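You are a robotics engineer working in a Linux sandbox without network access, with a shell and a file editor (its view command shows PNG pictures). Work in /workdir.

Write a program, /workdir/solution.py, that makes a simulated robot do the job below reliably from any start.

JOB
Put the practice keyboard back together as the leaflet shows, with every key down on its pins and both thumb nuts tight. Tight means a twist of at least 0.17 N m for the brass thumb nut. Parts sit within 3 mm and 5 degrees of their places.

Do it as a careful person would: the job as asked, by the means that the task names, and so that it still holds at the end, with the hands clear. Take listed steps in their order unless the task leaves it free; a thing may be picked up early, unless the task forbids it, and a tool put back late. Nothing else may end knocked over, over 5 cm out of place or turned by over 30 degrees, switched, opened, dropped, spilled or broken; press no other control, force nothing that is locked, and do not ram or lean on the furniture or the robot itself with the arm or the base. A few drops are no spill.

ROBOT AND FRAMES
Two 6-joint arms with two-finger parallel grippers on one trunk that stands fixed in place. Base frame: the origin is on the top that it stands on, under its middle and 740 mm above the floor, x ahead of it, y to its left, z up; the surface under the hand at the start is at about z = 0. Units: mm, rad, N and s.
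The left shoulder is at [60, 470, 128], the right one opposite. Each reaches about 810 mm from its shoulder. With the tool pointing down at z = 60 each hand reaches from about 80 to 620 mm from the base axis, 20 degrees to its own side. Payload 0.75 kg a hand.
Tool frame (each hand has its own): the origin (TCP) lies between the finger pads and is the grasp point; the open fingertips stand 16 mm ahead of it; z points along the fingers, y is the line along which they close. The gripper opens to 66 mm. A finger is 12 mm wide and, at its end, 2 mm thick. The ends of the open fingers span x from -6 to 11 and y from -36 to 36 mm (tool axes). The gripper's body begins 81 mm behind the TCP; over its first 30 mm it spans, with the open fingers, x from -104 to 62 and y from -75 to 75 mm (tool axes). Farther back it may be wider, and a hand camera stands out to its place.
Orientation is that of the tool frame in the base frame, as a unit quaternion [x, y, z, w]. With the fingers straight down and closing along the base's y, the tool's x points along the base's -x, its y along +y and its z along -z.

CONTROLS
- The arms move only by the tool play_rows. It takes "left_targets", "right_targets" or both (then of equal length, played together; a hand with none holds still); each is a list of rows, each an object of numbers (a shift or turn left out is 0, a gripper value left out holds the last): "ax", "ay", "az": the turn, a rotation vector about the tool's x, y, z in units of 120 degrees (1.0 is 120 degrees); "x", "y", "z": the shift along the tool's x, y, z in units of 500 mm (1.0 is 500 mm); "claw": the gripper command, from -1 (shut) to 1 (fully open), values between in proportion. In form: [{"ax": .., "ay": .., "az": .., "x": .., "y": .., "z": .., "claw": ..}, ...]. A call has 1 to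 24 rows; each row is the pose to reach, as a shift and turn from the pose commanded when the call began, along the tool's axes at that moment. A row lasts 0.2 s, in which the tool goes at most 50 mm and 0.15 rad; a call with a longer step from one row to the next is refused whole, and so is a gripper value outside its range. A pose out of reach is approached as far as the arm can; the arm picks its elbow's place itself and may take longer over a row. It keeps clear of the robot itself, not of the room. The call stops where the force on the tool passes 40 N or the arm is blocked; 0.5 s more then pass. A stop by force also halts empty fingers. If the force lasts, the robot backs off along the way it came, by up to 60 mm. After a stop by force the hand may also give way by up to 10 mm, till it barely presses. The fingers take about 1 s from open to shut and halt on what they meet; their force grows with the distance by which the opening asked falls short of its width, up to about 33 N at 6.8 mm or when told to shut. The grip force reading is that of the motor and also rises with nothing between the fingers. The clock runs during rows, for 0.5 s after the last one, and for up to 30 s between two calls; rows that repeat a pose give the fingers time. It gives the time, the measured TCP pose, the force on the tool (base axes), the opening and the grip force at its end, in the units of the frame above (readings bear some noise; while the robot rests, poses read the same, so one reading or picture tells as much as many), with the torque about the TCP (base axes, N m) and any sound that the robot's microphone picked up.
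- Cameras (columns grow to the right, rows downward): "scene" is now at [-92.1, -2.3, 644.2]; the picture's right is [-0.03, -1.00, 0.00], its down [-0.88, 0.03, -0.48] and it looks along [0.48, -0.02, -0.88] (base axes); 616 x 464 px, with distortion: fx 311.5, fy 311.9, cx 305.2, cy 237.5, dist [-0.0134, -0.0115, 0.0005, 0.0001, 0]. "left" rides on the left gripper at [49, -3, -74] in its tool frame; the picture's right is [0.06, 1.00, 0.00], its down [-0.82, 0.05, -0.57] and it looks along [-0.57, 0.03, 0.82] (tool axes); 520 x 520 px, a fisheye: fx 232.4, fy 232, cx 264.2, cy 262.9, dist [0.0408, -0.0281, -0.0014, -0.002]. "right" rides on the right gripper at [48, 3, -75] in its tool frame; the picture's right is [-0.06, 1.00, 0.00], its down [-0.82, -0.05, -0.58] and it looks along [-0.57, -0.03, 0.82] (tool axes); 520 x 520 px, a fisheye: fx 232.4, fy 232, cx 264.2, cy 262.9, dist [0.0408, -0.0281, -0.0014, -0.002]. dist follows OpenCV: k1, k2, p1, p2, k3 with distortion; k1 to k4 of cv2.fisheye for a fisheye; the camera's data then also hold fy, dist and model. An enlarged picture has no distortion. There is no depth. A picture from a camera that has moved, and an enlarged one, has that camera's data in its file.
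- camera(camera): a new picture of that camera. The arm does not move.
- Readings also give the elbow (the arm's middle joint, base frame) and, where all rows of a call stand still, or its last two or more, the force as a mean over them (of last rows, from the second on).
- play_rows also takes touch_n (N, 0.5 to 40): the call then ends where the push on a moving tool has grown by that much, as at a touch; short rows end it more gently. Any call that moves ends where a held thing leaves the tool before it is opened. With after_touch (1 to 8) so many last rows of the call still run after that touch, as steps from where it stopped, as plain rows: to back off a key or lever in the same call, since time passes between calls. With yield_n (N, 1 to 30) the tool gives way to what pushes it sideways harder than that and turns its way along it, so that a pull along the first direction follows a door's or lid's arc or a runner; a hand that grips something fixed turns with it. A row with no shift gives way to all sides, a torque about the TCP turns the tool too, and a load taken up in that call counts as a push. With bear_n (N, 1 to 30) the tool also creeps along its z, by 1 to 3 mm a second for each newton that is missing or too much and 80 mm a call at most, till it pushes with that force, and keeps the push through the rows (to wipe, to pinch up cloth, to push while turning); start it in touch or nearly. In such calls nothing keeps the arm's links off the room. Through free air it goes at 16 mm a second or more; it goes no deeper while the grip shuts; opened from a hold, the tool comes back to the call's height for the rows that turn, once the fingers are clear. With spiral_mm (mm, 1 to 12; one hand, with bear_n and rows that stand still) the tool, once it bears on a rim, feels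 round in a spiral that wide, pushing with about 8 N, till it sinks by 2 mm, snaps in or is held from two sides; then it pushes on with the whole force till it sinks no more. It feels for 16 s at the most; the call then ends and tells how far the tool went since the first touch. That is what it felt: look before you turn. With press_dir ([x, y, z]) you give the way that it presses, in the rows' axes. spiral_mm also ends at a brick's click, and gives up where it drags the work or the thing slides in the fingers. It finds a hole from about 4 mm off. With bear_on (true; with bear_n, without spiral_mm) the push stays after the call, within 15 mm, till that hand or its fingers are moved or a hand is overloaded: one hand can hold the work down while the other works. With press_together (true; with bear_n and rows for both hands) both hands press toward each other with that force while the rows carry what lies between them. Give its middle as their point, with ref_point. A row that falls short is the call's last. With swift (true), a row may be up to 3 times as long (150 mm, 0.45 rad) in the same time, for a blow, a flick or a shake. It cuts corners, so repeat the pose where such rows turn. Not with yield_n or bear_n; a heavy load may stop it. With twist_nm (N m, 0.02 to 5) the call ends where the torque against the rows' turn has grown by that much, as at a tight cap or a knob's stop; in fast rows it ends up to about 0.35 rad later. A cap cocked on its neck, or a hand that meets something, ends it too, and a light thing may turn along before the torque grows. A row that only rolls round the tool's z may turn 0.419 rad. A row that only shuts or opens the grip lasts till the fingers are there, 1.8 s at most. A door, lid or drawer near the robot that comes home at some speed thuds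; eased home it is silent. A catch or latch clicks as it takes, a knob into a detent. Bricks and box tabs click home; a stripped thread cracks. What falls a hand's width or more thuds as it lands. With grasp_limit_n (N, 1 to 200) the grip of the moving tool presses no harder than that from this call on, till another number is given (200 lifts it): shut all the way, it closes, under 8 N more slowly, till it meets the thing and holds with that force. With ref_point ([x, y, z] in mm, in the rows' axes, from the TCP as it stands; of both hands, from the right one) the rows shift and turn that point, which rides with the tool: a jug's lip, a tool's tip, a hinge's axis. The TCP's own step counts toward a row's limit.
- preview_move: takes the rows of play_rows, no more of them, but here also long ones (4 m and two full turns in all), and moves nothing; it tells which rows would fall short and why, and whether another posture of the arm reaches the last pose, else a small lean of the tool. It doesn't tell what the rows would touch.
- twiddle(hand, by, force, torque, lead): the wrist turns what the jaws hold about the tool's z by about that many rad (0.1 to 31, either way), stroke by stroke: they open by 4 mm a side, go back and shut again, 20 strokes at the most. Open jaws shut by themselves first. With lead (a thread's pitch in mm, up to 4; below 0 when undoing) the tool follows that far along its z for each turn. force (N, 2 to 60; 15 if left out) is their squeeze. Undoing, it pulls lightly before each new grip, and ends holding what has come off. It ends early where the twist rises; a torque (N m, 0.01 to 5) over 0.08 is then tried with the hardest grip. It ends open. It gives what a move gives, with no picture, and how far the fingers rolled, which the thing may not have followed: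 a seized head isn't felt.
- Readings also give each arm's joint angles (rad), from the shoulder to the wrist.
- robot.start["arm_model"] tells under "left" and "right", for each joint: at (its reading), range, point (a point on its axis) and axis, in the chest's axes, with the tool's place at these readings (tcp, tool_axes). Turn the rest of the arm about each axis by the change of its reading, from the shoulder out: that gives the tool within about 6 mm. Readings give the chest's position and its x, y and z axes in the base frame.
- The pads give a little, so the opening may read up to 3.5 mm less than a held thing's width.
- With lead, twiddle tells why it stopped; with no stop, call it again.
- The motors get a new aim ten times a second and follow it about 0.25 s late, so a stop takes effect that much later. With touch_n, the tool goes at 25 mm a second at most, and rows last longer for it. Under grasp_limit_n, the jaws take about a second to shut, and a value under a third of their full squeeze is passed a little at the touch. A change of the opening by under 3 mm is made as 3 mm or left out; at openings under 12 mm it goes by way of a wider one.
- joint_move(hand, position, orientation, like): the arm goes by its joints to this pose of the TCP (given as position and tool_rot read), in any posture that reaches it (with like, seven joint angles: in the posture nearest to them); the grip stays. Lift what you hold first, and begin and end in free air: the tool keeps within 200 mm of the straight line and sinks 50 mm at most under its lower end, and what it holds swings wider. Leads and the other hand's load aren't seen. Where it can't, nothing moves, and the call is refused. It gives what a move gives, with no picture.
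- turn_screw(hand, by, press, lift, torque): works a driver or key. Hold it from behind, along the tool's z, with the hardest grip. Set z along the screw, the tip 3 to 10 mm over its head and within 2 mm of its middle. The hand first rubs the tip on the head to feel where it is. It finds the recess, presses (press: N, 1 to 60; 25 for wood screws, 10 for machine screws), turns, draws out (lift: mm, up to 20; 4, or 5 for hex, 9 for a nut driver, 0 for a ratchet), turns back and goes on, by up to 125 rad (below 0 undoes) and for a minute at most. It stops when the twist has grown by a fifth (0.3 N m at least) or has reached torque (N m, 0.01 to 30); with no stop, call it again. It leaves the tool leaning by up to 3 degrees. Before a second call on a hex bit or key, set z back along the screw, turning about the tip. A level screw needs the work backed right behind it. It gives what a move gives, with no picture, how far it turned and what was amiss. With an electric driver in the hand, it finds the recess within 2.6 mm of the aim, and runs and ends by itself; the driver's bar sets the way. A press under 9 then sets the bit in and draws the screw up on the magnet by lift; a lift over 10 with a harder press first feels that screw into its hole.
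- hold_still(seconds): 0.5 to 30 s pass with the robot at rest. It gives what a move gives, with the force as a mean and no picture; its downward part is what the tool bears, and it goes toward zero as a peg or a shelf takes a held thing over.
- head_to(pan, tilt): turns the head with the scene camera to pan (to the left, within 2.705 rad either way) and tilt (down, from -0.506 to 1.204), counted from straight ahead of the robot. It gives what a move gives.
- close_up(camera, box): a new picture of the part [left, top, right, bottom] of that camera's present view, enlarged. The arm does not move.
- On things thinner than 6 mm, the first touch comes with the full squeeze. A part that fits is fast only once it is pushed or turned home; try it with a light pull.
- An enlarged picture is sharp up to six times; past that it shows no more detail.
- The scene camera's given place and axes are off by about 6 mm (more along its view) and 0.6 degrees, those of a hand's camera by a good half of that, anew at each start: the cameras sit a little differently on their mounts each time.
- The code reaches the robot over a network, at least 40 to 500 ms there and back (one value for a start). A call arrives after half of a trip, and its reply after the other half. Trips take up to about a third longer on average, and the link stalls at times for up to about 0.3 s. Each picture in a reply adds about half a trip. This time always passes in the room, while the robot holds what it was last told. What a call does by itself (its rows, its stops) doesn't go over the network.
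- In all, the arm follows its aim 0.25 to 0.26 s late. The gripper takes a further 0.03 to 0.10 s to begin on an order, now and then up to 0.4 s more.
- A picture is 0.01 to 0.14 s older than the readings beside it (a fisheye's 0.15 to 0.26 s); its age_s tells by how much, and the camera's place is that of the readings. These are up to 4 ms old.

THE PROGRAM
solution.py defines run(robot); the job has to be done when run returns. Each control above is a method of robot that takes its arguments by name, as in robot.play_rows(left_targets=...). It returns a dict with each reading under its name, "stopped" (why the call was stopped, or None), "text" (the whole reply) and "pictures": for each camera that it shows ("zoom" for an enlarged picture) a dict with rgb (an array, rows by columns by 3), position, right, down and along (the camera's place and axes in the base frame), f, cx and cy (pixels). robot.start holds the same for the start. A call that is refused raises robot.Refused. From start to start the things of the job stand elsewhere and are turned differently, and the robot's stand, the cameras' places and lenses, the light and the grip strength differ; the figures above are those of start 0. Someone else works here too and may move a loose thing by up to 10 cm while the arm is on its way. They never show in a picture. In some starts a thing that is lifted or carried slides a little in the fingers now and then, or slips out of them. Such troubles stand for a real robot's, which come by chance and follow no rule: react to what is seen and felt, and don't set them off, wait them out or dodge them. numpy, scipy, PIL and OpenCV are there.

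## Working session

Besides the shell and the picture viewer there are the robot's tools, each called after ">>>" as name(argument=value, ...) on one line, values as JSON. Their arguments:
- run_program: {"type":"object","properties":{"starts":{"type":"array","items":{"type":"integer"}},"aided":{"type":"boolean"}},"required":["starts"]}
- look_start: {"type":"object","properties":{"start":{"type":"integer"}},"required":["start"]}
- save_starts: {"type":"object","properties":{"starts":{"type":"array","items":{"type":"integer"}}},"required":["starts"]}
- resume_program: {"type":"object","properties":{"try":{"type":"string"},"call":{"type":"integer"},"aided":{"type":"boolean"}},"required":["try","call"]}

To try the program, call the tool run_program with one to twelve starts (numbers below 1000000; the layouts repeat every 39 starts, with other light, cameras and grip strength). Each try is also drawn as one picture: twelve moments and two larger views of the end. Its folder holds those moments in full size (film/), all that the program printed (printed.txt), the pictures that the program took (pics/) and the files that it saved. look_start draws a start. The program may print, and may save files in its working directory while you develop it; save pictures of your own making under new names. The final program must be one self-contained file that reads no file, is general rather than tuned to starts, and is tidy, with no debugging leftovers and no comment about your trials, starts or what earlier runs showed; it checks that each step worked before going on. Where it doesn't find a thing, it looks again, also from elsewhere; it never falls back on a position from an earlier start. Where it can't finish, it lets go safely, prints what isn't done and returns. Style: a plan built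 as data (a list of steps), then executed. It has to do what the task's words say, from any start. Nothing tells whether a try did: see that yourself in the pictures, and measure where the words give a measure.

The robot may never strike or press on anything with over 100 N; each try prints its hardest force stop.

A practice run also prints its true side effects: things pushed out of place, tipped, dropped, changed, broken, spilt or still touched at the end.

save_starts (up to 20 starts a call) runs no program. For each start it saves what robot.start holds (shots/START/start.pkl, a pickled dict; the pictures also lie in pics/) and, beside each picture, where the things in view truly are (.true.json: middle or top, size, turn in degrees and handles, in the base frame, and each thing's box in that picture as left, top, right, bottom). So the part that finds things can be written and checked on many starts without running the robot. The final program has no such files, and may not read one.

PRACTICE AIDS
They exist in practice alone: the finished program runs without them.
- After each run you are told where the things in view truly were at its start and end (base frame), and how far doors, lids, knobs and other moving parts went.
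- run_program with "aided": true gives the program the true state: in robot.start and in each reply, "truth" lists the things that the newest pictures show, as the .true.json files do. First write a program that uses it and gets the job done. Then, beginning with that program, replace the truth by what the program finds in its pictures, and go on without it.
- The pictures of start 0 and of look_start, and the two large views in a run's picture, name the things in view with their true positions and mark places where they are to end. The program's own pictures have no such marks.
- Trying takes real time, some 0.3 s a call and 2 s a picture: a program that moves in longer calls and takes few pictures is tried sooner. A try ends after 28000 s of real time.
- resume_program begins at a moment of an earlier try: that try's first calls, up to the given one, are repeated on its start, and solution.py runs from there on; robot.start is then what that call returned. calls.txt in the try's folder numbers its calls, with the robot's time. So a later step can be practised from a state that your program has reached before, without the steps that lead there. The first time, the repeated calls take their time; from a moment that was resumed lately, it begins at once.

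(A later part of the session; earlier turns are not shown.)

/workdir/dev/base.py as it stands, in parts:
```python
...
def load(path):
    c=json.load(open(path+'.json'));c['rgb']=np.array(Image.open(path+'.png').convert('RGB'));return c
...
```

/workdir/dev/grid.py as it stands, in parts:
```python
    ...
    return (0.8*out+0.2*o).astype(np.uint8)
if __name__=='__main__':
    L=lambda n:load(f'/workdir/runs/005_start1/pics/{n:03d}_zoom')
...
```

View /tmp/m.png

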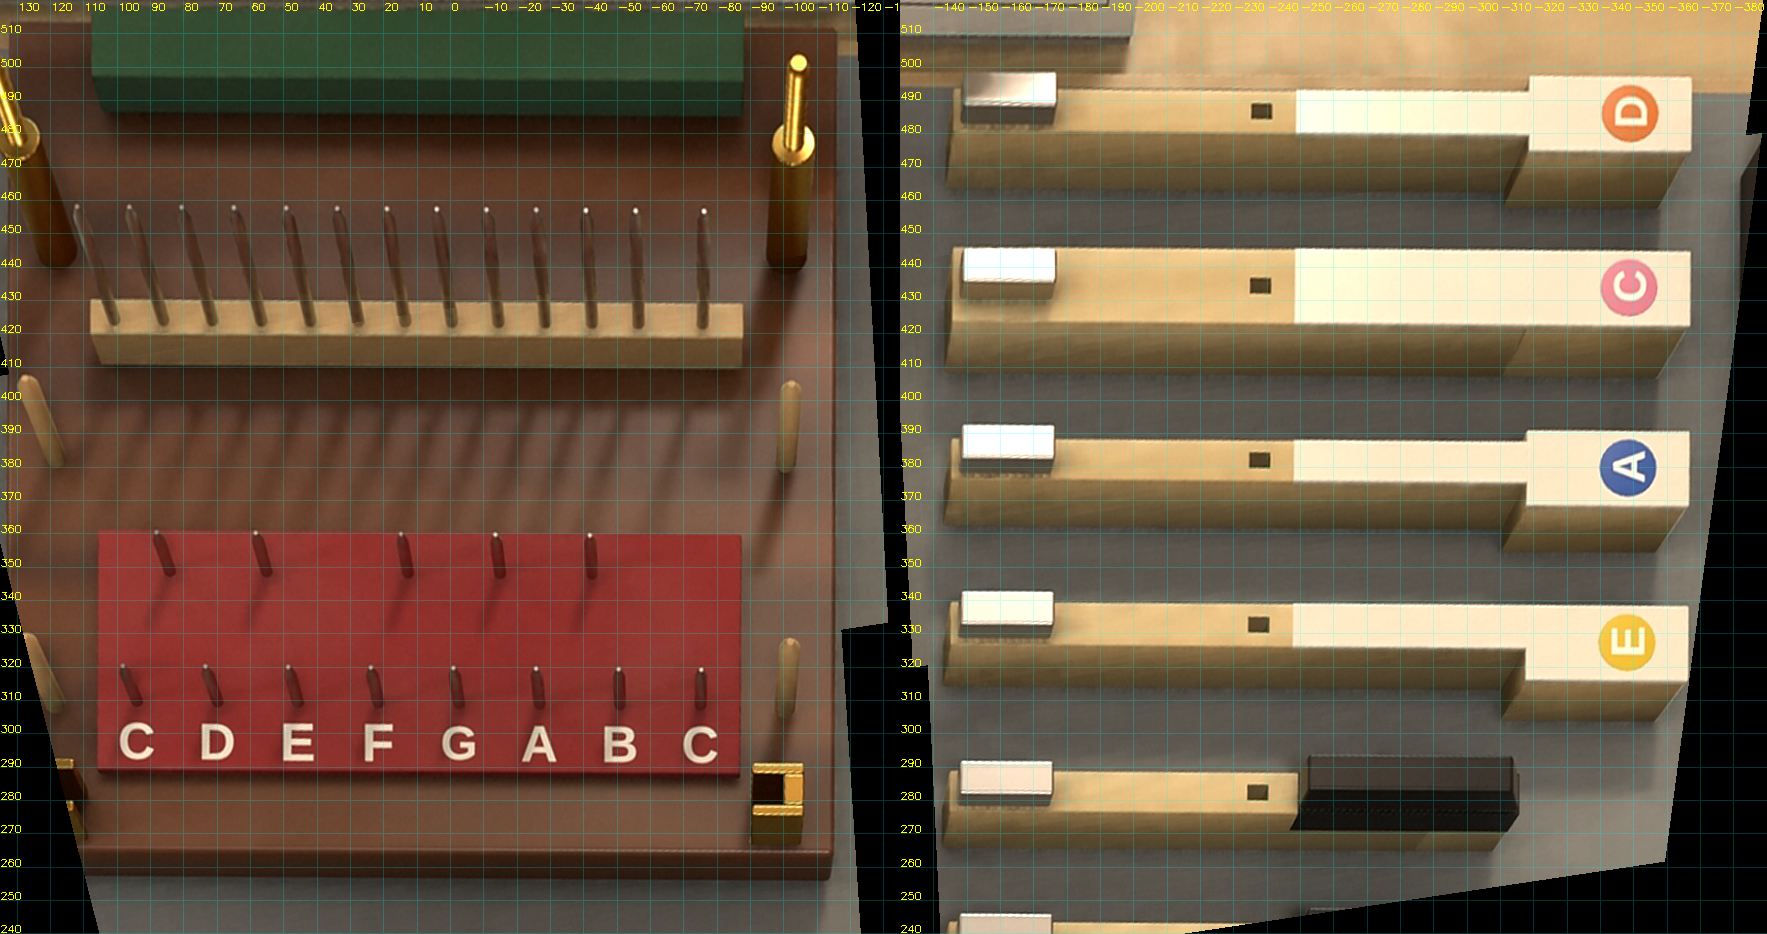

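```bash
cd /workdir; mkdir -p src; cat > src/a_geom.py <<'E'
"""Reassembles the practice keyboard in the order of its leaflet.

Every part and the key frame are known as small solid models.  Their poses are
measured by fitting the models' edges to the pictures of the head and hand
cameras; the soft arms are steered by those measurements.
"""
import cv2
import numpy as np
from scipy.spatial.transform import Rotation

# ---------------------------------------------------------------- geometry

X, Y, Z = np.eye(3)


def turn(axis, degrees=None):
    """Rotation matrix about an axis by degrees, or of a rotation vector in rad."""
    vector = np.asarray(axis, float)
    if degrees is not None:
        vector = unit(vector) * np.radians(degrees)
    return cv2.Rodrigues(vector.reshape(3, 1).copy())[0]


def turn_vector(R):
    return Rotation.from_matrix(R).as_rotvec()


def unit(v):
    v = np.asarray(v, float)
    return v / np.maximum(np.linalg.norm(v, axis=-1, keepdims=True), 1e-12)


def pose(p=(0, 0, 0), R=None):
    T = np.eye(4)
    T[:3, 3] = p
    if R is not None:
        T[:3, :3] = R
    return T


def inv(T):
    return pose(-T[:3, :3].T @ T[:3, 3], T[:3, :3].T)


def apply(T, points):
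    return np.asarray(points, float) @ T[:3, :3].T + T[:3, 3]


def shifted(T, by):
    return pose(T[:3, 3] + by, T[:3, :3])


def nudged(T, step, pivot):
    """T after a shift step[:3] and a turn step[3:] about the pivot."""
    R = turn(step[3:])
    return pose(R @ (T[:3, 3] - pivot) + pivot + step[:3], R @ T[:3, :3])


def step_between(A, B, pivot=None):
    """The step with which nudged() takes A to B."""
    pivot = A[:3, 3] if pivot is None else pivot
    D = B @ inv(A)
    return np.r_[apply(D, pivot) - pivot, turn_vector(D[:3, :3])]


def apart(A, B):
    """Distance in mm and angle in degrees between two poses."""
    step = step_between(A, B)
    return np.linalg.norm(step[:3]), np.degrees(np.linalg.norm(step[3:]))


def blend(A, B, share):
    return nudged(A, step_between(A, B) * share, A[:3, 3])


def heading(v):
    return np.degrees(np.arctan2(v[1], v[0]))


def spread(mm, degrees):
    """Standard deviations of a pose: three shifts and three turns."""
    return np.r_[np.broadcast_to(mm, 3), np.radians(np.broadcast_to(degrees, 3))]


class View:
    """One picture with its lens and the pose of its camera."""

    def __init__(self, picture):
        axes = np.array([picture['right'], picture['down'], picture['along']], float).T
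        u, _, vt = np.linalg.svd(axes)
        self.given = pose(picture['position'], u @ vt)
        self.T = self.given
        self.f = np.array([picture['f'], picture.get('fy', picture['f'])], float)
        self.c = np.array([picture['cx'], picture['cy']], float)
        self.model = picture.get('model')
        self.k = picture.get('dist')
        self.rgb = np.asarray(picture['rgb'])
        self.size = np.array(self.rgb.shape[1::-1])
        self.log = np.log(cv2.GaussianBlur(self.rgb.astype(np.float32), (0, 0), 0.7) + 14)

    def _bend(self, r):
        k, r2 = self.k, r * r
        if self.model == 'fisheye':
            return 1 + r2 * (k[0] + r2 * (k[1] + r2 * (k[2] + r2 * k[3])))
        return 1 + r2 * (k[0] + r2 * k[1])

    def _skew(self, p):
        r2 = np.sum(p * p, -1, keepdims=True)
        t = np.array([self.k[3], self.k[2]])
        return 2 * p * (p @ t)[..., None] + r2 * t

    def project(self, points):
        q = (np.asarray(points, float) - self.T[:3, 3]) @ self.T[:3, :3]
        if self.model == 'fisheye':
            r = np.hypot(q[..., 0], q[..., 1])
            angle = np.minimum(np.arctan2(r, q[..., 2]), 1.5)
            p = q[..., :2] * (angle * self._bend(angle) / np.maximum(r, 1e-9))[..., None]
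        else:
            p = np.clip(q[..., :2] / np.maximum(q[..., 2:], 1e-3), -20, 20)
            if self.model:
                r = np.minimum(np.linalg.norm(p, axis=-1), 1.6)
                p = p * self._bend(r)[..., None] + self._skew(p)
        return p * self.f + self.c

    def rays(self, pixels):
        bent = (np.asarray(pixels, float) - self.c) / self.f
        p = bent
        if self.model:
            for _ in range(6):
                r = np.minimum(np.linalg.norm(p, axis=-1), 1.5)
                p = (bent if self.model == 'fisheye' else bent - self._skew(p)) / self._bend(r)[..., None]
        if self.model == 'fisheye':
            angle = np.linalg.norm(p, axis=-1, keepdims=True)
            d = np.concatenate([unit(p) * np.sin(angle), np.cos(angle)], -1)
        else:
            d = unit(np.concatenate([p, np.ones_like(p[..., :1])], -1))
        return d @ self.T[:3, :3].T

    def on_level(self, pixels, z):
        d = self.rays(pixels)
        return self.T[:3, 3] + d * ((z - self.T[2, 3]) / np.minimum(d[..., 2:], -1e-3))

    def shows(self, pixels, margin=2):
        inside = np.all((pixels > margin) & (pixels < self.size - 1 - margin), -1)
        if self.model == 'fisheye':
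            inside &= np.linalg.norm(pixels - self.c, axis=-1) < self.size[0] / 2 - 6 - margin
        return inside

    def colours(self, pixels):
        """Log colours at pixels of shape (n, m, 2)."""
        grid = np.asarray(pixels, np.float32)
        return cv2.remap(self.log, grid[..., 0], grid[..., 1], cv2.INTER_LINEAR, borderMode=cv2.BORDER_REPLICATE)


E
cat > src/b_shape.py <<'E'
# ------------------------------------------------------------ solid models

PAINT = {
    'wood': (205, 170, 110), 'ivory': (225, 215, 190), 'ebony': (42, 40, 38), 'lead': (160, 150, 140),
    'hole': (55, 42, 22), 'pit': (22, 12, 8), 'walnut': (98, 60, 42), 'felt': (140, 40, 38), 'green': (50, 88, 48),
    'brass': (170, 122, 40), 'steel': (105, 75, 58), 'mat': (112, 108, 98), 'table': (178, 142, 92),
    'crimson': (122, 36, 36), 'dowel': (170, 128, 76), 'robot': (38, 36, 34),
    'red': (185, 52, 46), 'orange': (222, 112, 40), 'yellow': (220, 180, 36), 'leaf': (62, 140, 66),
    'teal': (48, 150, 140), 'blue': (48, 82, 160), 'purple': (122, 72, 150), 'pink': (220, 112, 140),
}
SIDE_SHADE = 0.58


def box(x, y, z, top, side=None, sharp=1.0):
    """A block between the limits x, y and z; sharp weighs its edges in a fit."""
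    return (x[0], y[0], z[0]), (x[1], y[1], z[1]), False, top, side or top, sharp


def rod(x, y, radius, z, top, side=None, sharp=1.0):
    """An upright cylinder."""
    return (x - radius, y - radius, z[0]), (x + radius, y + radius, z[1]), True, top, side or top, sharp


class Shape:
    """Blocks and upright cylinders, with sample points along their edges."""

    def __init__(self, solids):
        self.solids = solids
        self.lo = np.array([s[0] for s in solids], float)
        self.hi = np.array([s[1] for s in solids], float)
        self.round = np.array([s[2] for s in solids])
        self.paint = np.array([[PAINT[s[4]], PAINT[s[3]]] for s in solids], float)
        self.sharp = np.array([s[5] for s in solids])
        self.bounds = np.array([self.lo.min(0), self.hi.max(0)])
        self.corners = np.array([[self.bounds[i, 0], self.bounds[j, 1], self.bounds[k, 2]]
                                 for i in (0, 1) for j in (0, 1) for k in (0, 1)])
        self.middle = self.bounds.mean(0)
        self._sample_edges()

    def _sample_edges(self):
        rows = []
        for i in np.flatnonzero(self.sharp > 0):
            size = self.hi[i] - self.lo[i]
            ends = (1,) if size[2] < 0.3 else (0, 1)
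            if self.round[i]:
                count = int(max(10, size[0] * 2))
                for a in np.arange(count) * 2 * np.pi / count:
                    out = np.array([np.cos(a), np.sin(a), 0])
                    rows += [(i, 12 + e, 0.5 + out * [0.5, 0.5, 0] + (e - 0.5) * Z, np.cross(Z, out), out, (2 * e - 1) * Z)
                             for e in ends]
                count = int(size[2] / 1.5)
                rows += [(i, 14 + e, np.array([0.5, 0.5, t]), Z, 0 * Z, 0 * Z)
                         for e in (0, 1) for t in (np.arange(count) + 0.5) / max(count, 1)]
                continue
            for axis in range(3):
                b, c = (axis + 1) % 3, (axis + 2) % 3
                count = int(np.clip(size[axis] / 1.2, 3, 12 + size[axis] / 3))
                for e, (sb, sc) in enumerate(((0, 0), (0, 1), (1, 0), (1, 1))):
                    share = np.zeros(3)
                    share[[b, c]] = sb, sc
                    if size[axis] < 1 or share[2] not in ends and axis != 2:
                        continue
                    along, one, two = np.eye(3)[[axis, b, c]]
                    rows += [(i, 4 * axis + e, share + t * along, along, (2 * sb - 1) * one, (2 * sc - 1) * two)
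                             for t in (np.arange(count) + 0.8) / (count + 0.6)]
        if not rows:
            self.owner = None
            return
        self.owner, self.edge, self.share, self.along, self.face_a, self.face_b = map(np.array, zip(*rows))

    def edge_points(self, eye):
        """Edge samples as seen from eye, and which of them face it."""
        lo, hi = self.lo[self.owner], self.hi[self.owner]
        points = lo + self.share * (hi - lo)
        sight = eye - points
        facing = (np.sum(sight * self.face_a, 1) > 0) | (np.sum(sight * self.face_b, 1) > 0)
        rim = np.flatnonzero(self.edge >= 14)
        radius = (hi - lo)[rim, 0] / 2
        flat = sight[rim] * [1, 1, 0]
        reach = np.linalg.norm(flat, axis=1)
        cos = np.minimum(radius / np.maximum(reach, 1e-6), 1)
        sin = np.sqrt(1 - cos ** 2) * (2 * self.edge[rim] - 29)
        points[rim] += radius[:, None] * (cos[:, None] * unit(flat) + sin[:, None] * np.cross(Z, unit(flat)))
        facing[rim] = cos < 0.5
        return points, facing

    def hit(self, eye, rays):
        """Distance, solid and face normal where each ray first meets the shape."""
        depth, solid, normal = np.full(len(rays), np.inf), np.zeros(len(rays), int), np.zeros((len(rays), 3))
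        slope = 1 / np.where(np.abs(rays) < 1e-9, 1e-9, rays)
        a, b = (self.bounds[0] - eye) * slope, (self.bounds[1] - eye) * slope
        near = np.flatnonzero(np.maximum(np.minimum(a, b).max(1), 0) < np.maximum(a, b).min(1))
        if not len(near):
            return depth, solid, normal
        d, slope = rays[near], slope[near]
        enter, leave = [], []
        for axis in range(3):
            a = np.outer(slope[:, axis], self.lo[:, axis] - eye[axis])
            b = np.outer(slope[:, axis], self.hi[:, axis] - eye[axis])
            enter.append(np.minimum(a, b))
            leave.append(np.maximum(a, b))
        rods = np.flatnonzero(self.round)
        if len(rods):
            centre = (self.lo + self.hi)[rods, :2] / 2 - eye[:2]
            flat = np.maximum(np.sum(d[:, :2] ** 2, 1), 1e-12)[:, None]
            closest = d[:, :2] @ centre.T / flat
            room = closest ** 2 - (np.sum(centre ** 2, 1) - ((self.hi - self.lo)[rods, 0] / 2) ** 2) / flat
            half = np.where(room > 0, np.sqrt(np.abs(room)), -1)
            for axis in (0, 1):
                enter[axis][:, rods], leave[axis][:, rods] = closest - half, closest + half
        t = np.maximum(np.maximum(enter[0], enter[1]), enter[2])
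        t[(t >= np.minimum(np.minimum(leave[0], leave[1]), leave[2])) | (t <= 0)] = np.inf
        first = t.argmin(1)
        rows = np.arange(len(near))
        axis = np.argmax([e[rows, first] for e in enter], 0)
        depth[near], solid[near] = t[rows, first], first
        normal[near, axis] = -np.sign(d[rows, axis])
        return depth, solid, normal


def trace(world, eye, rays):
    """Distance, body, solid and log colour of what each ray meets in a list of (shape, pose)."""
    depth = np.full(len(rays), np.inf)
    body, solid = np.full(len(rays), -1), np.zeros(len(rays), int)
    colour = np.tile(np.array(PAINT['table'], float), (len(rays), 1))
    for index, (shape, T) in enumerate(world):
        t, which, normal = shape.hit(apply(inv(T), eye), rays @ T[:3, :3])
        won = np.flatnonzero(t < depth)
        depth[won], body[won], solid[won] = t[won], index, which[won]
        light = SIDE_SHADE + (1 - SIDE_SHADE) * np.clip(normal[won] @ T[2, :3], 0, 1)
        colour[won] = shape.paint[which[won], (normal[won, 2] > 0).astype(int)] * light[:, None]
    return depth, body, solid, np.log(colour + 14)


E
cat > src/d_fit.py <<'E'
# ------------------------------------------------------------ edge fitting

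RANDOM = np.random.default_rng(0)


class Edges:
    """The edge samples of some bodies that one view should show, with the contrast expected across each."""

    def __init__(self, view, world, bodies, pitch=5.0, limit=900, mask=None):
        self.view = view
        eye = view.T[:3, 3]
        found = []
        for index in bodies:
            shape, T = world[index]
            points, facing = shape.edge_points(apply(inv(T), eye))
            pixels = view.project(apply(T, points))
            keep = np.flatnonzero(facing & view.shows(pixels, 4))
            cell = (pixels[keep] // pitch).astype(np.int64)
            tag = ((shape.owner[keep] * 16 + shape.edge[keep]) * 512 + cell[:, 0]) * 512 + cell[:, 1]
            keep = keep[np.unique(tag, return_index=True)[1]]
            found.append((np.full(len(keep), index), keep, shape.owner[keep], apply(T, points[keep]),
                          shape.along[keep] @ T[:3, :3].T, shape.sharp[shape.owner[keep]]))
        body, sample, owner, points, along, sharp = (np.concatenate(column) for column in zip(*found))
        keep = np.sort(RANDOM.permutation(len(body))[:3 * limit])
        body, sample, owner, points, along, sharp = (c[keep] for c in (body, sample, owner, points, along, sharp))
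        pixels = view.project(points)
        tangent = unit(view.project(points + 0.2 * along) - pixels)
        normal = tangent[:, ::-1] * [-1, 1]
        sides = view.rays(np.concatenate([pixels - 1.2 * normal, pixels + 1.2 * normal]))
        depth, met, solid, colour = (a.reshape(2, len(body), *a.shape[1:]) for a in trace(world, eye, sides))
        distance = np.linalg.norm(points - eye, axis=1)
        slack = 1.0 + 5 * distance / view.f[0]
        own = (met == body) & (solid == owner)
        contrast = colour[1] - colour[0]
        strength = np.linalg.norm(contrast, axis=1)
        good = own.any(0) & (own | (depth > distance - slack)).all(0) & (depth > distance - 3 * slack).all(0) & (strength > 0.2)
        if mask is not None and len(body):
            good &= ~mask[pixels[:, 1].astype(int), pixels[:, 0].astype(int)]
        keep = np.flatnonzero(good)
        keep = np.sort(keep[RANDOM.permutation(len(keep))[:limit]])
        self.body, self.sample, self.points, self.pixels = body[keep], sample[keep], points[keep], pixels[keep]
        self.tangent, self.normal, self.sharp = tangent[keep], normal[keep], sharp[keep]
        self.contrast, self.strength = unit(contrast[keep]), strength[keep]
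        self.scale = distance[keep] / view.f[0]
        self.slope = np.stack([np.sum((view.project(self.points + 0.1 * axis) - self.pixels) * self.normal, 1) * 10
                               for axis in np.eye(3)], 1)

    def __len__(self):
        return len(self.body)

    def jacobian(self, pivot):
        """Pixels that each sample moves across its edge for a step of its body."""
        return np.hstack([self.slope, np.cross(self.points - pivot, self.slope)])

    def profiles(self, reach):
        """Contrast of the expected kind at each whole pixel across each edge, out to reach."""
        if not len(self):
            return np.zeros((0, 2 * reach + 1))
        offsets = np.arange(-reach - 1, reach + 2)
        line = self.pixels[:, None] + offsets[None, :, None] * self.normal[:, None]
        colours = sum(self.view.colours(line + t * self.tangent[:, None]) for t in (-1.3, 0, 1.3)) / 3
        change = colours[:, 2:] - colours[:, :-2]
        along = np.maximum(np.einsum('nsc,nc->ns', change, self.contrast), 0)
        likeness = along / (np.linalg.norm(change, axis=2) + 1e-3)
        return along * likeness ** 2 * self.view.shows(line[:, 1:-1], 1)

    def support(self, profiles):
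        """Profiles as a share, from 0 to 1, of a convincing edge."""
        return 1 - np.exp(-(profiles / (0.05 + 0.1 * self.strength[:, None])) ** 1.5)

    def match(self, reach):
        """Offset in pixels to the picture's edge at each sample, and how convincing it is."""
        profiles = self.profiles(reach + 1)
        left, mid, right = profiles[:, :-2], profiles[:, 1:-1], profiles[:, 2:]
        offsets = np.arange(-reach, reach + 1)
        merit = np.sqrt(mid) * ((mid >= left) & (mid > right)) / (1 + (offsets / (0.6 * reach)) ** 2)
        rows, best = np.arange(len(self)), merit.argmax(1)
        a, b, c = left[rows, best], mid[rows, best], right[rows, best]
        fine = np.clip(0.5 * (c - a) / np.maximum(2 * b - a - c, 1e-6), -0.5, 0.5)
        return offsets[best] + fine, self.support(b[:, None])[:, 0] * (merit[rows, best] > 0)


def search_step(edge_sets, pivot, sigma, rounds=6, count=500):
    """The step within the spread sigma that lays most samples on edges, by a shrinking random search."""
    J = np.vstack([e.jacobian(pivot) for e in edge_sets]) * sigma
    reach = int(np.clip(2.5 * np.percentile(np.linalg.norm(J, axis=1), 80), 4, 70))
    support = np.vstack([e.support(e.profiles(reach)) * e.sharp[:, None] for e in edge_sets]).astype(np.float32)
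    support[:, [0, -1]] = 0
    base = np.arange(len(J))[:, None] * support.shape[1]
    steps, width = np.zeros((1, 6)), 1.0
    for _ in range(rounds):
        blur = max(0.7, 0.1 * reach * width)
        soft = cv2.GaussianBlur(cv2.dilate(support, np.ones((1, 2 * int(blur / 2) + 1))), (2 * int(2.5 * blur) + 1, 1), blur)
        parents = steps[RANDOM.integers(len(steps), size=count)]
        steps = np.vstack([steps, parents + width * RANDOM.normal(size=(count, 6))])
        at = np.clip(np.rint(J @ steps.T) + reach, 0, 2 * reach).astype(int)
        merit = soft.ravel()[base + at].mean(0)
        merit *= 1 - 0.006 * np.sum(steps ** 2, 1)
        steps = steps[np.argsort(-merit)[:12]]
        width *= 0.52
    return steps[0] * sigma


class Fit:
    """Result of a fit: the pose, the share of edges found, their number and the pose's covariance."""

    def __init__(self, T, score, count, covariance):
        self.T, self.score, self.count, self.covariance = T, score, count, covariance


def fit(views, world, bodies, sigma, pivot, cameras=False, searches=1, masks=None, limit=700, reaches=(5, 3, 2, 2)):
    """Moves some bodies of the world as one, or else the cameras, till their edges lie on those of the pictures.

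    sigma is the spread of the guess about the pivot.  Moved cameras stay where the fit put them; the
    world is left as it was, and the result's T is the motion that was found for the bodies.
    """
    masks = masks or [None] * len(views)
    homes = [view.T for view in views]
    total = np.zeros(6)

    def edges_now(most):
        motion = nudged(np.eye(4), total, pivot)
        placed = world
        if cameras:
            for view, home in zip(views, homes):
                view.T = inv(motion) @ home
        else:
            placed = [(shape, motion @ T if i in bodies else T) for i, (shape, T) in enumerate(world)]
        sets = [Edges(view, placed, bodies, limit=most, mask=mask) for view, mask in zip(views, masks)]
        centre = pivot if cameras else pivot + total[:3]
        return [e for e in sets if len(e)], centre

    def advance(step, centre):
        old, new = nudged(np.eye(4), total, pivot), nudged(np.eye(4), step, centre)
        return step_between(np.eye(4), old @ new if cameras else new @ old, pivot)

    score, count, covariance = 0.0, 0, np.diag(sigma ** 2)
    for attempt in range(searches):
        sets, centre = edges_now(min(limit, 400 // len(views)))
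        if sets:
            total = advance(search_step(sets, centre, sigma * 0.4 ** attempt), centre)
    for reach in reaches:
        sets, centre = edges_now(limit)
        if not sets:
            break
        J = np.vstack([e.jacobian(centre) for e in sets])
        offset, belief = (np.concatenate(c) for c in zip(*(e.match(reach) for e in sets)))
        sharp = np.concatenate([e.sharp for e in sets])
        noise = np.concatenate([np.hypot(0.45, 0.12 / e.scale) for e in sets])
        step = np.zeros(6)
        for tolerance in (0.7 * reach, 0.4 * reach, 0.25 * reach, 0.25 * reach):
            miss = offset - J @ step
            weight = sharp * belief / (1 + (miss / np.maximum(tolerance, noise)) ** 2) ** 2 / noise ** 2 / 6
            information = J.T @ (J * weight[:, None]) + np.diag(sigma ** -2.0)
            step = np.linalg.solve(information, J.T @ (weight * offset) - total / sigma ** 2)
        total = advance(step, centre)
        miss = offset - J @ step
        score = np.sum(sharp * belief * np.exp(-0.5 * (miss / (2 * noise)) ** 2)) / np.sum(sharp)
        count, covariance = len(J), np.linalg.inv(information)
    motion = nudged(np.eye(4), total, pivot)
    if cameras:
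        for view, home in zip(views, homes):
            view.T = inv(motion) @ home
    return Fit(motion, score, count, covariance)


E
cat > dev/pm.py <<'E'
import sys,json
for f in ('a_geom','b_shape','d_fit'): exec(open(f'/workdir/src/{f}.py').read())
from PIL import Image
np.set_printoptions(precision=2,suppress=True,linewidth=170)
def loadv(path):
    c=json.load(open(path+'.json'));c['rgb']=np.array(Image.open(path+'.png').convert('RGB'));return View(c)
def draw(view,world,bodies,s=1,mask=None):
    e=Edges(view,world,bodies,limit=3000,pitch=3,mask=mask)
    im=cv2.resize(view.rgb,None,fx=s,fy=s,interpolation=cv2.INTER_CUBIC)
    if len(e):
        o,b=e.match(3)
        for p,oo,bb in zip(e.pixels,o,b):
            q=np.rint((p+.5)*s-.5).astype(int)
            im[q[1],q[0]]=(0,255,0) if abs(oo)<1.2 and bb>.3 else (255,0,255)
    return im
def sheet(ims,cols,path,scale=1):
    h=max(i.shape[0] for i in ims);w=max(i.shape[1] for i in ims)
    M=np.zeros((h*((len(ims)+cols-1)//cols),w*cols,3),np.uint8)
    for k,i in enumerate(ims): M[k//cols*h:k//cols*h+i.shape[0],k%cols*w:k%cols*w+i.shape[1]]=i
    if scale!=1:M=cv2.resize(M,None,fx=scale,fy=scale,interpolation=cv2.INTER_AREA)
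    Image.fromarray(M).save(path)
P0=dict(bx0=264,bx1=510,by=124,bz=18,fx0=288,fx1=358,fy=96,fz=20,rx0=411,rx1=421,ry=96,rz=30,px=416,pr=1.5,pz=64,
 wx=308,kx=348,fpz=32,gx0=487,gx1=505,gy=96,gz=30,sx=446,sy=110,sr=6,sz=60,tr=2.5,tz=88,dx0=308,dx1=382,dy=110,dr=3,dz=46,
 ux0=268,ux1=284,uy0=100,uy1=114,uz=36,uw=3,uyi=109,
 kw=22.5,kh=22,gap=1.5,head=48,ivory=118,hole=128,hl=3.1,hw=2.25,dot=18.5,dotr=8.3,l0=189,l1=217,lw=4.5,lz=27,
 bw=6,bl=66,bz0=14,bz1=22,bt0=1.5,bt1=64.5,btw=5,
 mx0=170,mx1=492,my=428,cd0=22,cd1=22,cr=3.5,nr=12,nh=14,nhr=3,rl=120,rw=9,rh=8,rhy=110,rhr=3.5,pa=14.4,pb=96/7)
def tails(p):
    return [24+p['pa']*(4.5-i) for i in range(5)]+[24-p['pb']*(i+.5) for i in range(7)]+[-84]
WH=[0,2,4,5,7,9,11,12];BL=[1,3,6,8,10]
DOTS=['red','orange','yellow','leaf','teal','blue','purple','pink']
def frame(p):
    g=type('o',(),p);t=tails(p)
    S=[box((g.bx0,g.bx1),(-g.by,g.by),(8,g.bz),'walnut',sharp=.5),box((g.fx0,g.fx1),(-g.fy,g.fy),(g.bz,g.fz),'felt'),
       box((g.rx0,g.rx1),(-g.ry,g.ry),(g.bz,g.rz),'wood'),box((g.gx0,g.gx1),(-g.gy,g.gy),(g.bz,g.gz),'green')]
    S+=[rod(g.px,y,g.pr,(g.rz,g.pz),'steel',sharp=.5) for y in t]
    S+=[rod(g.wx,84-24*i,g.pr,(g.fz,g.fpz),'steel',sharp=.5) for i in range(8)]+[rod(g.kx,t[i],g.pr,(g.fz,g.fpz),'steel',sharp=.5) for i in BL]
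    for s in (1,-1):
        Yy=lambda a,b:sorted((s*a,s*b))
        S+=[rod(g.sx,s*g.sy,g.sr,(g.bz,g.sz),'brass'),rod(g.sx,s*g.sy,g.tr,(g.sz,g.tz),'brass'),rod(g.dx0,s*g.dy,g.dr,(g.bz,g.dz),'dowel'),rod(g.dx1,s*g.dy,g.dr,(g.bz,g.dz),'dowel'),
            box((g.ux0,g.ux0+g.uw),Yy(g.uy0,g.uy1),(g.bz,g.uz),'brass'),box((g.ux1-g.uw,g.ux1),Yy(g.uy0,g.uy1),(g.bz,g.uz),'brass'),box((g.ux0+g.uw,g.ux1-g.uw),Yy(g.uyi,g.uy1),(g.bz,g.uz),'brass')]
    return S
def mat(p):
    g=type('o',(),p)
    return [box((g.mx0,g.mx1),(-g.my,g.my),(0,7.9),'wood',sharp=.3),box((g.mx0+3,g.mx1-3),(-g.my+3,g.my-3),(7.9,8),'mat',sharp=.3)]
def white(p,i):
    # origin: front bottom middle of the head, x to the tail
    g=type('o',(),p);n=WH[i];y=tails(p)[n]-(84-24*i)
    w=(g.kw/2 if n==12 else ((g.pa if n<5 else g.pb)-g.gap)/2)
    return [box((0,g.head),(-g.kw/2,g.kw/2),(0,g.kh),'ivory','wood'),box((g.head,g.ivory),(y-w,y+w),(0,g.kh),'ivory','wood'),box((g.ivory,220),(y-w,y+w),(0,g.kh),'wood'),
      box((g.hole-g.hl,g.hole+g.hl),(y-g.hw,y+g.hw),(g.kh,g.kh+.02),'hole'),rod(g.dot,0,g.dotr,(g.kh,g.kh+.05),DOTS[i]),box((g.l0,g.l1),(y-g.lw,y+g.lw),(g.kh,g.lz),'lead',sharp=.3)]
def black(p):
    g=type('o',(),p);w=g.bw
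    return [box((0,g.bl),(-w,w),(0,g.bz0),'wood'),box((0,g.bl),(-w,w),(g.bz0,g.bz1),'ebony'),box((g.bt0,g.bt1),(-g.btw,g.btw),(g.bz1,31),'ebony'),box((g.bl,170),(-w,w),(0,g.kh),'wood'),
      box((g.hole-50-g.hl,g.hole-50+g.hl),(-g.hw,g.hw),(g.kh,g.kh+.02),'hole'),box((g.l0-50,g.l1-50),(-g.lw,g.lw),(g.kh,g.lz),'lead',sharp=.3)]
def cheek(p):
    g=type('o',(),p)
    return [box((-59,59),(-11,11),(0,34),'walnut'),rod(-59+g.cd0,0,g.cr,(34,34.02),'pit'),rod(59-g.cd1,0,g.cr,(34,34.02),'pit')]
def nut(p):
    g=type('o',(),p)
    return [rod(0,0,g.nr,(0,g.nh),'brass'),rod(0,0,g.nhr,(g.nh,g.nh+.02),'pit')]
def rail(p):
    g=type('o',(),p)
    return [box((-g.rl,g.rl),(-g.rw,g.rw),(0,g.rh),'crimson'),rod(-g.rhy,0,g.rhr,(g.rh,g.rh+.02),'pit'),rod(g.rhy,0,g.rhr,(g.rh,g.rh+.02),'pit')]
def slat(p): return [box((-105,105),(-4,4),(0,26),'walnut')]
WX=[431,485,327,480,336,379,392,433];WS=[1,-1,-1,1,1,-1,1,-1]
def layout(p,y0=80):
    W=[(frame(p),pose((0,y0,0))),(mat(p),pose((0,y0,0)))]
    for i in range(8): W.append((white(p,i),pose((WX[i],y0+WS[i]*372,8),turn(Z,-90*WS[i]))))
    for x,s in ((290,1),(247,1),(204,1),(282,-1),(237,-1)): W.append((black(p),pose((x,y0+s*322,8),turn(Z,-90*s))))
    W.append((cheek(p),pose((425,y0-408,8))));W.append((slat(p),pose((185,y0,8),turn(Z,90))))
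    return W
E
cat > dev/t1.py <<'E'
exec(open('/workdir/dev/pm.py').read())
import time
t=time.time();W=[(Shape(s),T) for s,T in layout(P0)];print(time.time()-t)
vs=[loadv(f'/workdir/runs/005_start1/pics/{n:03d}_zoom') for n in range(3,16)]
t=time.time()
r=fit(vs,W,list(range(2,17)),spread(8,.7),vs[0].T[:3,3],cameras=True,searches=2);print(time.time()-t,r.score,r.count,step_between(vs[0].given,vs[0].T))
sheet([draw(v,W,range(17)) for v in vs[:6]],3,'/tmp/m.png')
E
python3 dev/t1.py
```

```text
0.12224793434143066
0.7452850341796875 0.48740429075763997 6365 [ 0.62 -9.25  0.86 -0.    0.    0.01]
```

View /tmp/m.png

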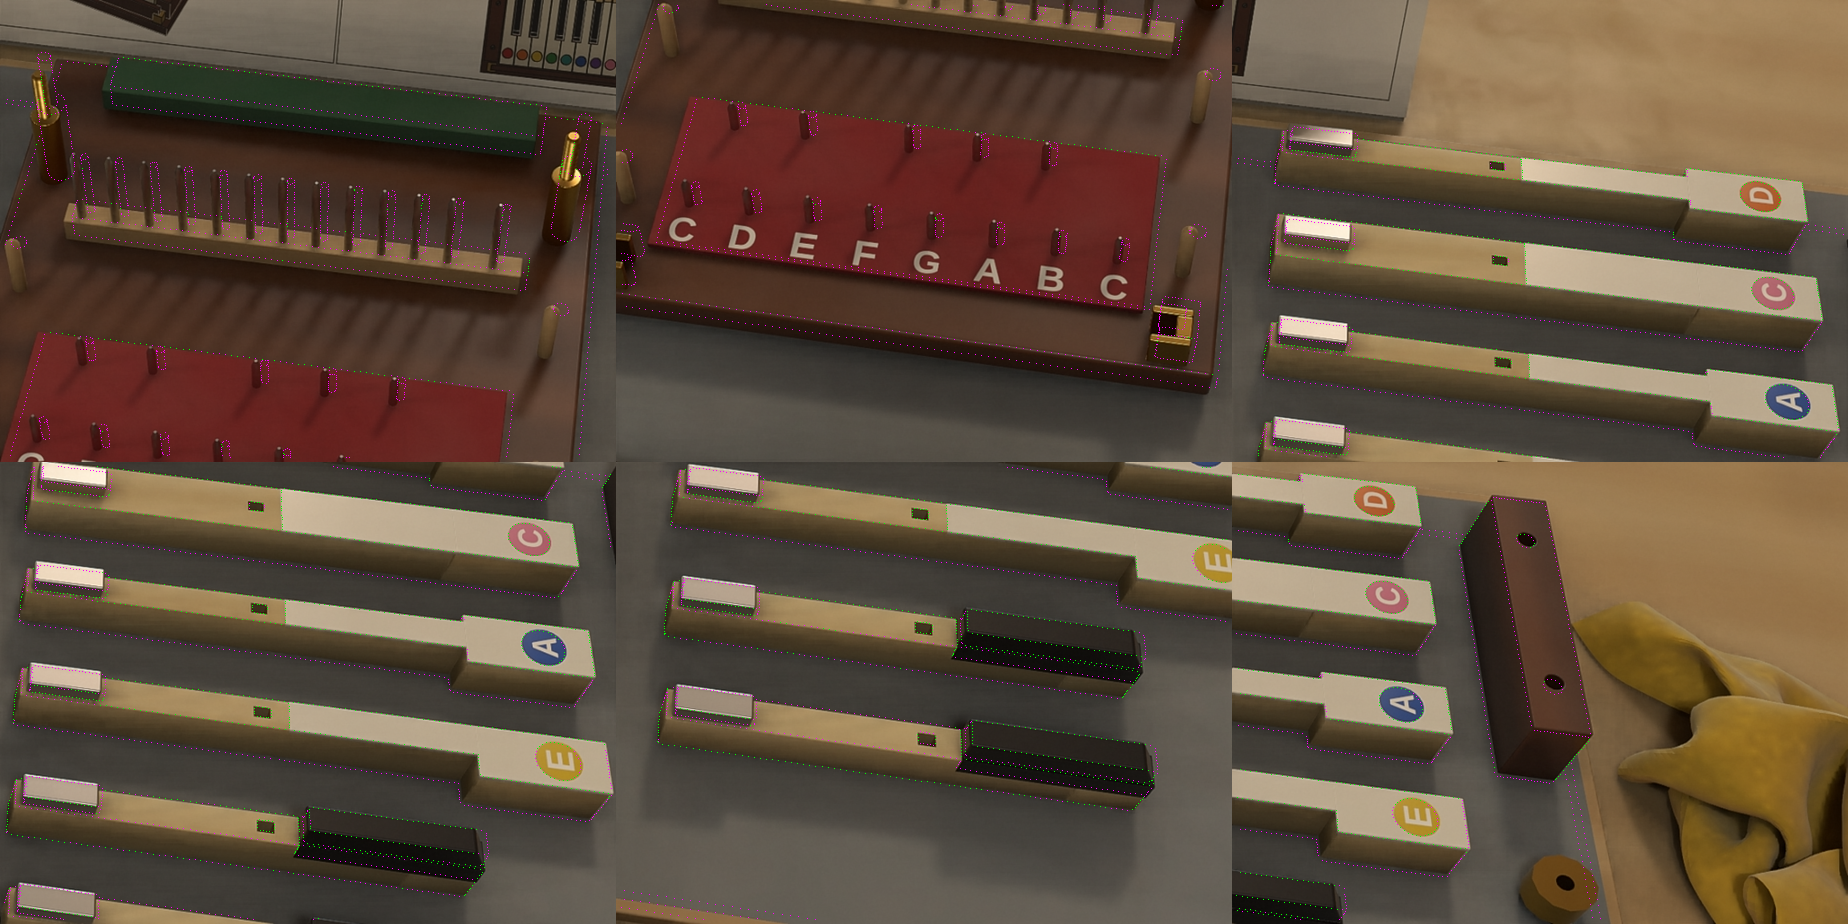

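```bash
cd /workdir; cat > dev/ba.py <<'E'
exec(open('/workdir/dev/pm.py').read())
import copy,pickle,os
def finger_mask(v):
    if v.T[2,3]>500: return None
    g=cv2.GaussianBlur(v.rgb,(0,0),1.5).astype(int)
    m=((g.max(2)<72)&(g.max(2)-g.min(2)<16)).astype(np.uint8)
    m=cv2.morphologyEx(m,cv2.MORPH_OPEN,np.ones((9,9)))
    n,l,st,_=cv2.connectedComponentsWithStats(m)
    m=np.isin(l,[i for i in range(1,n) if st[i,4]>4000]).astype(np.uint8)
    return cv2.dilate(m,np.ones((11,11)))>0
def lay(p):
    W=layout(p)
    W[0]=(W[0][0],pose((0,80+p['oy'],0)))
    for i in range(2,15):
        T=W[i][1];W[i]=(W[i][0],pose(T[:3,3]+[p[f'kx{i}'],np.sign(T[1,3]-80)*p['ky' if i<10 else 'kyb'],0],T[:3,:3]))
    W.append((nut(p),pose((p['n1x'],p['n1y'],8))));W.append((nut(p),pose((p['n2x'],p['n2y'],8))))
    W.append((rail(p),pose((p['rlx'],p['rly'],0),turn(Z,p['rla']))))
    return W
def pts(W,e):
    out=np.zeros((len(e),3))
    for b in np.unique(e.body):
        m=e.body==b;sh,T=W[b];out[m]=apply(T,sh.edge_points(apply(inv(T),e.view.T[:3,3]))[0][e.sample[m]])
    return out
def variant(W,p):
    out=[]
    for (sh,_),(s,T) in zip(W,lay(p)):
        c=copy.copy(sh);c.lo=np.array([a[0] for a in s],float);c.hi=np.array([a[1] for a in s],float);out.append((c,T))
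    return out
def ba(p,groups,names,reaches,sig=3.0):
    p0=dict(p)
    for reach in reaches:
        W=[(Shape(s),T) for s,T in lay(p)]
        V=[variant(W,{**p,n:p[n]+.02}) for n in names]
        Js=[];O=[];B=[];n=len(names);N=n+6*len(groups)+2
        for gi,g in enumerate(groups):
            for v in g:
                e=Edges(v,W,range(len(W)),limit=1500,pitch=4,mask=v.mask)
                if not len(e):continue
                J=np.zeros((len(e),N));p_=pts(W,e)
                for k,Wv in enumerate(V):J[:,k]=np.sum((pts(Wv,e)-p_)*e.slope,1)/.02
                J[:,n+6*gi:n+6*gi+6]=-e.jacobian(v.T[:3,3])
                J[:,-1-(v.T[2,3]>500)]=np.sum((e.pixels-v.c)*e.normal,1)
                o,b=e.match(reach);Js.append(J);O.append(o);B.append(b*e.sharp)
        J=np.vstack(Js);o=np.concatenate(O);b=np.concatenate(B);x=np.zeros(N)
        pr=np.r_[[1/sig**2]*n,[1e-2,1e-2,1e-2,10,10,10]*len(groups),FW,FW];d=np.r_[[p[k]-p0[k] for k in names],np.zeros(N-n)]
        for tol in (.7,.5,.3,.3):
            r=o-J@x;w=b/(1+(r/(tol*reach))**2)**2
            H=J.T@(J*w[:,None])+np.diag(pr);x=np.linalg.solve(H,J.T@(w*o)-pr*d)
        for k,nm in enumerate(names):p[nm]+=x[k]
        for gi,g in enumerate(groups):
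            for v in g:
                v.T=nudged(v.T,x[n+6*gi:n+6*gi+6],v.T[:3,3]);v.f=v.f*(1+x[-1-(v.T[2,3]>500)])
        print(reach,'med',np.median(np.abs(o-J@x)[b>.3]).round(3),'inl',np.mean((np.abs(o-J@x)<1)&(b>.1)).round(3),x[-2:]*100)
    return np.sqrt(np.diag(np.linalg.inv(H)))
FW=1e12
def getgroups():
    L=lambda r,n,k='zoom':loadv(f'/workdir/runs/{r}_start1/pics/{n:03d}_{k}')
    G=[[L('005',n) for n in range(3,16)],[L('004',8)]]
    G+=[[L('006',a)] for a in (7,11,16,20,25)]
    G+=[[L('007',n) for n in ns] for ns in ((7,8,9,10),(15,16,17,18),(24,25,26),(30,31,32,33))]
    for g in G:
        for v in g:v.mask=finger_mask(v)
    return G
if __name__=='__main__':
    G=getgroups();p=dict(P0,oy=2,ky=0,kyb=0,**{f'kx{i}':0 for i in range(2,15)},n1x=300,n1y=-328,n2x=335,n2y=488,rlx=110,rly=38,rla=103)
    p.update(dy=108,sy=108,by=122,bx0=264,uy0=99,uy1=113)
    W=[(Shape(s),T) for s,T in lay(p)]
    for g in G:
        sc=g[0].T[2,3]>500
        r=fit(g,W,list(range(17)),spread(8,.7) if sc else spread(5,2.5),g[0].T[:3,3],cameras=True,searches=3,masks=[v.mask for v in g]);print(round(r.score,2),r.count,step_between(g[0].given,g[0].T)*[1,1,1,57.3,57.3,57.3])
    v=G[0]
    print(v[5].on_level([[333,422]],22),v[10].on_level([[271,196]],22),v[12].on_level([[71,229]],8))
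    pickle.dump((p,[[v.T for v in g] for g in G]),open('/tmp/ba.pkl','wb'))
    sheet([draw(v,W,range(20),mask=v.mask) for v in [G[2][0],G[3][0],G[4][0],G[5][0],G[7][1],G[7][3],G[8][0],G[9][2]]],4,'/tmp/m.png',.9)
E
python3 dev/ba.py
```

```text
0.47 8512 [-0.17 -8.81 -4.71 -0.09 -0.08  0.35]
0.49 700 [ 1.95 -6.07 -2.49 -0.31  0.13  0.17]
0.22 700 [-1.37 -0.31  8.13  1.61 -1.69 -1.34]
0.3 700 [  7.33  -6.13 -10.84   1.28  -2.07  -0.91]
0.41 700 [  1.02  -5.77 -12.08   0.58  -3.88  -1.36]
0.36 700 [-5.37 -3.75 -0.54  2.09 -4.28 -1.38]
0.32 700 [-3.46 -2.4   6.54 -0.12 -2.92  0.76]
0.22 2778 [ -5.64   6.5  -10.46   0.43  -3.4   -0.7 ]
0.22 2350 [ -1.92  -8.41 -12.34   1.16  -4.15   1.06]
0.29 1730 [ 6.78  1.59 -6.17  5.05 -2.7  -1.05]
0.55 2119 [-1.58 -1.23  3.47  3.25 -3.47 -2.03]
[[ 311.13 -328.85   22.  ]] [[342.56 487.9   22.  ]] [[ 88.85 130.26   8.  ]]
```

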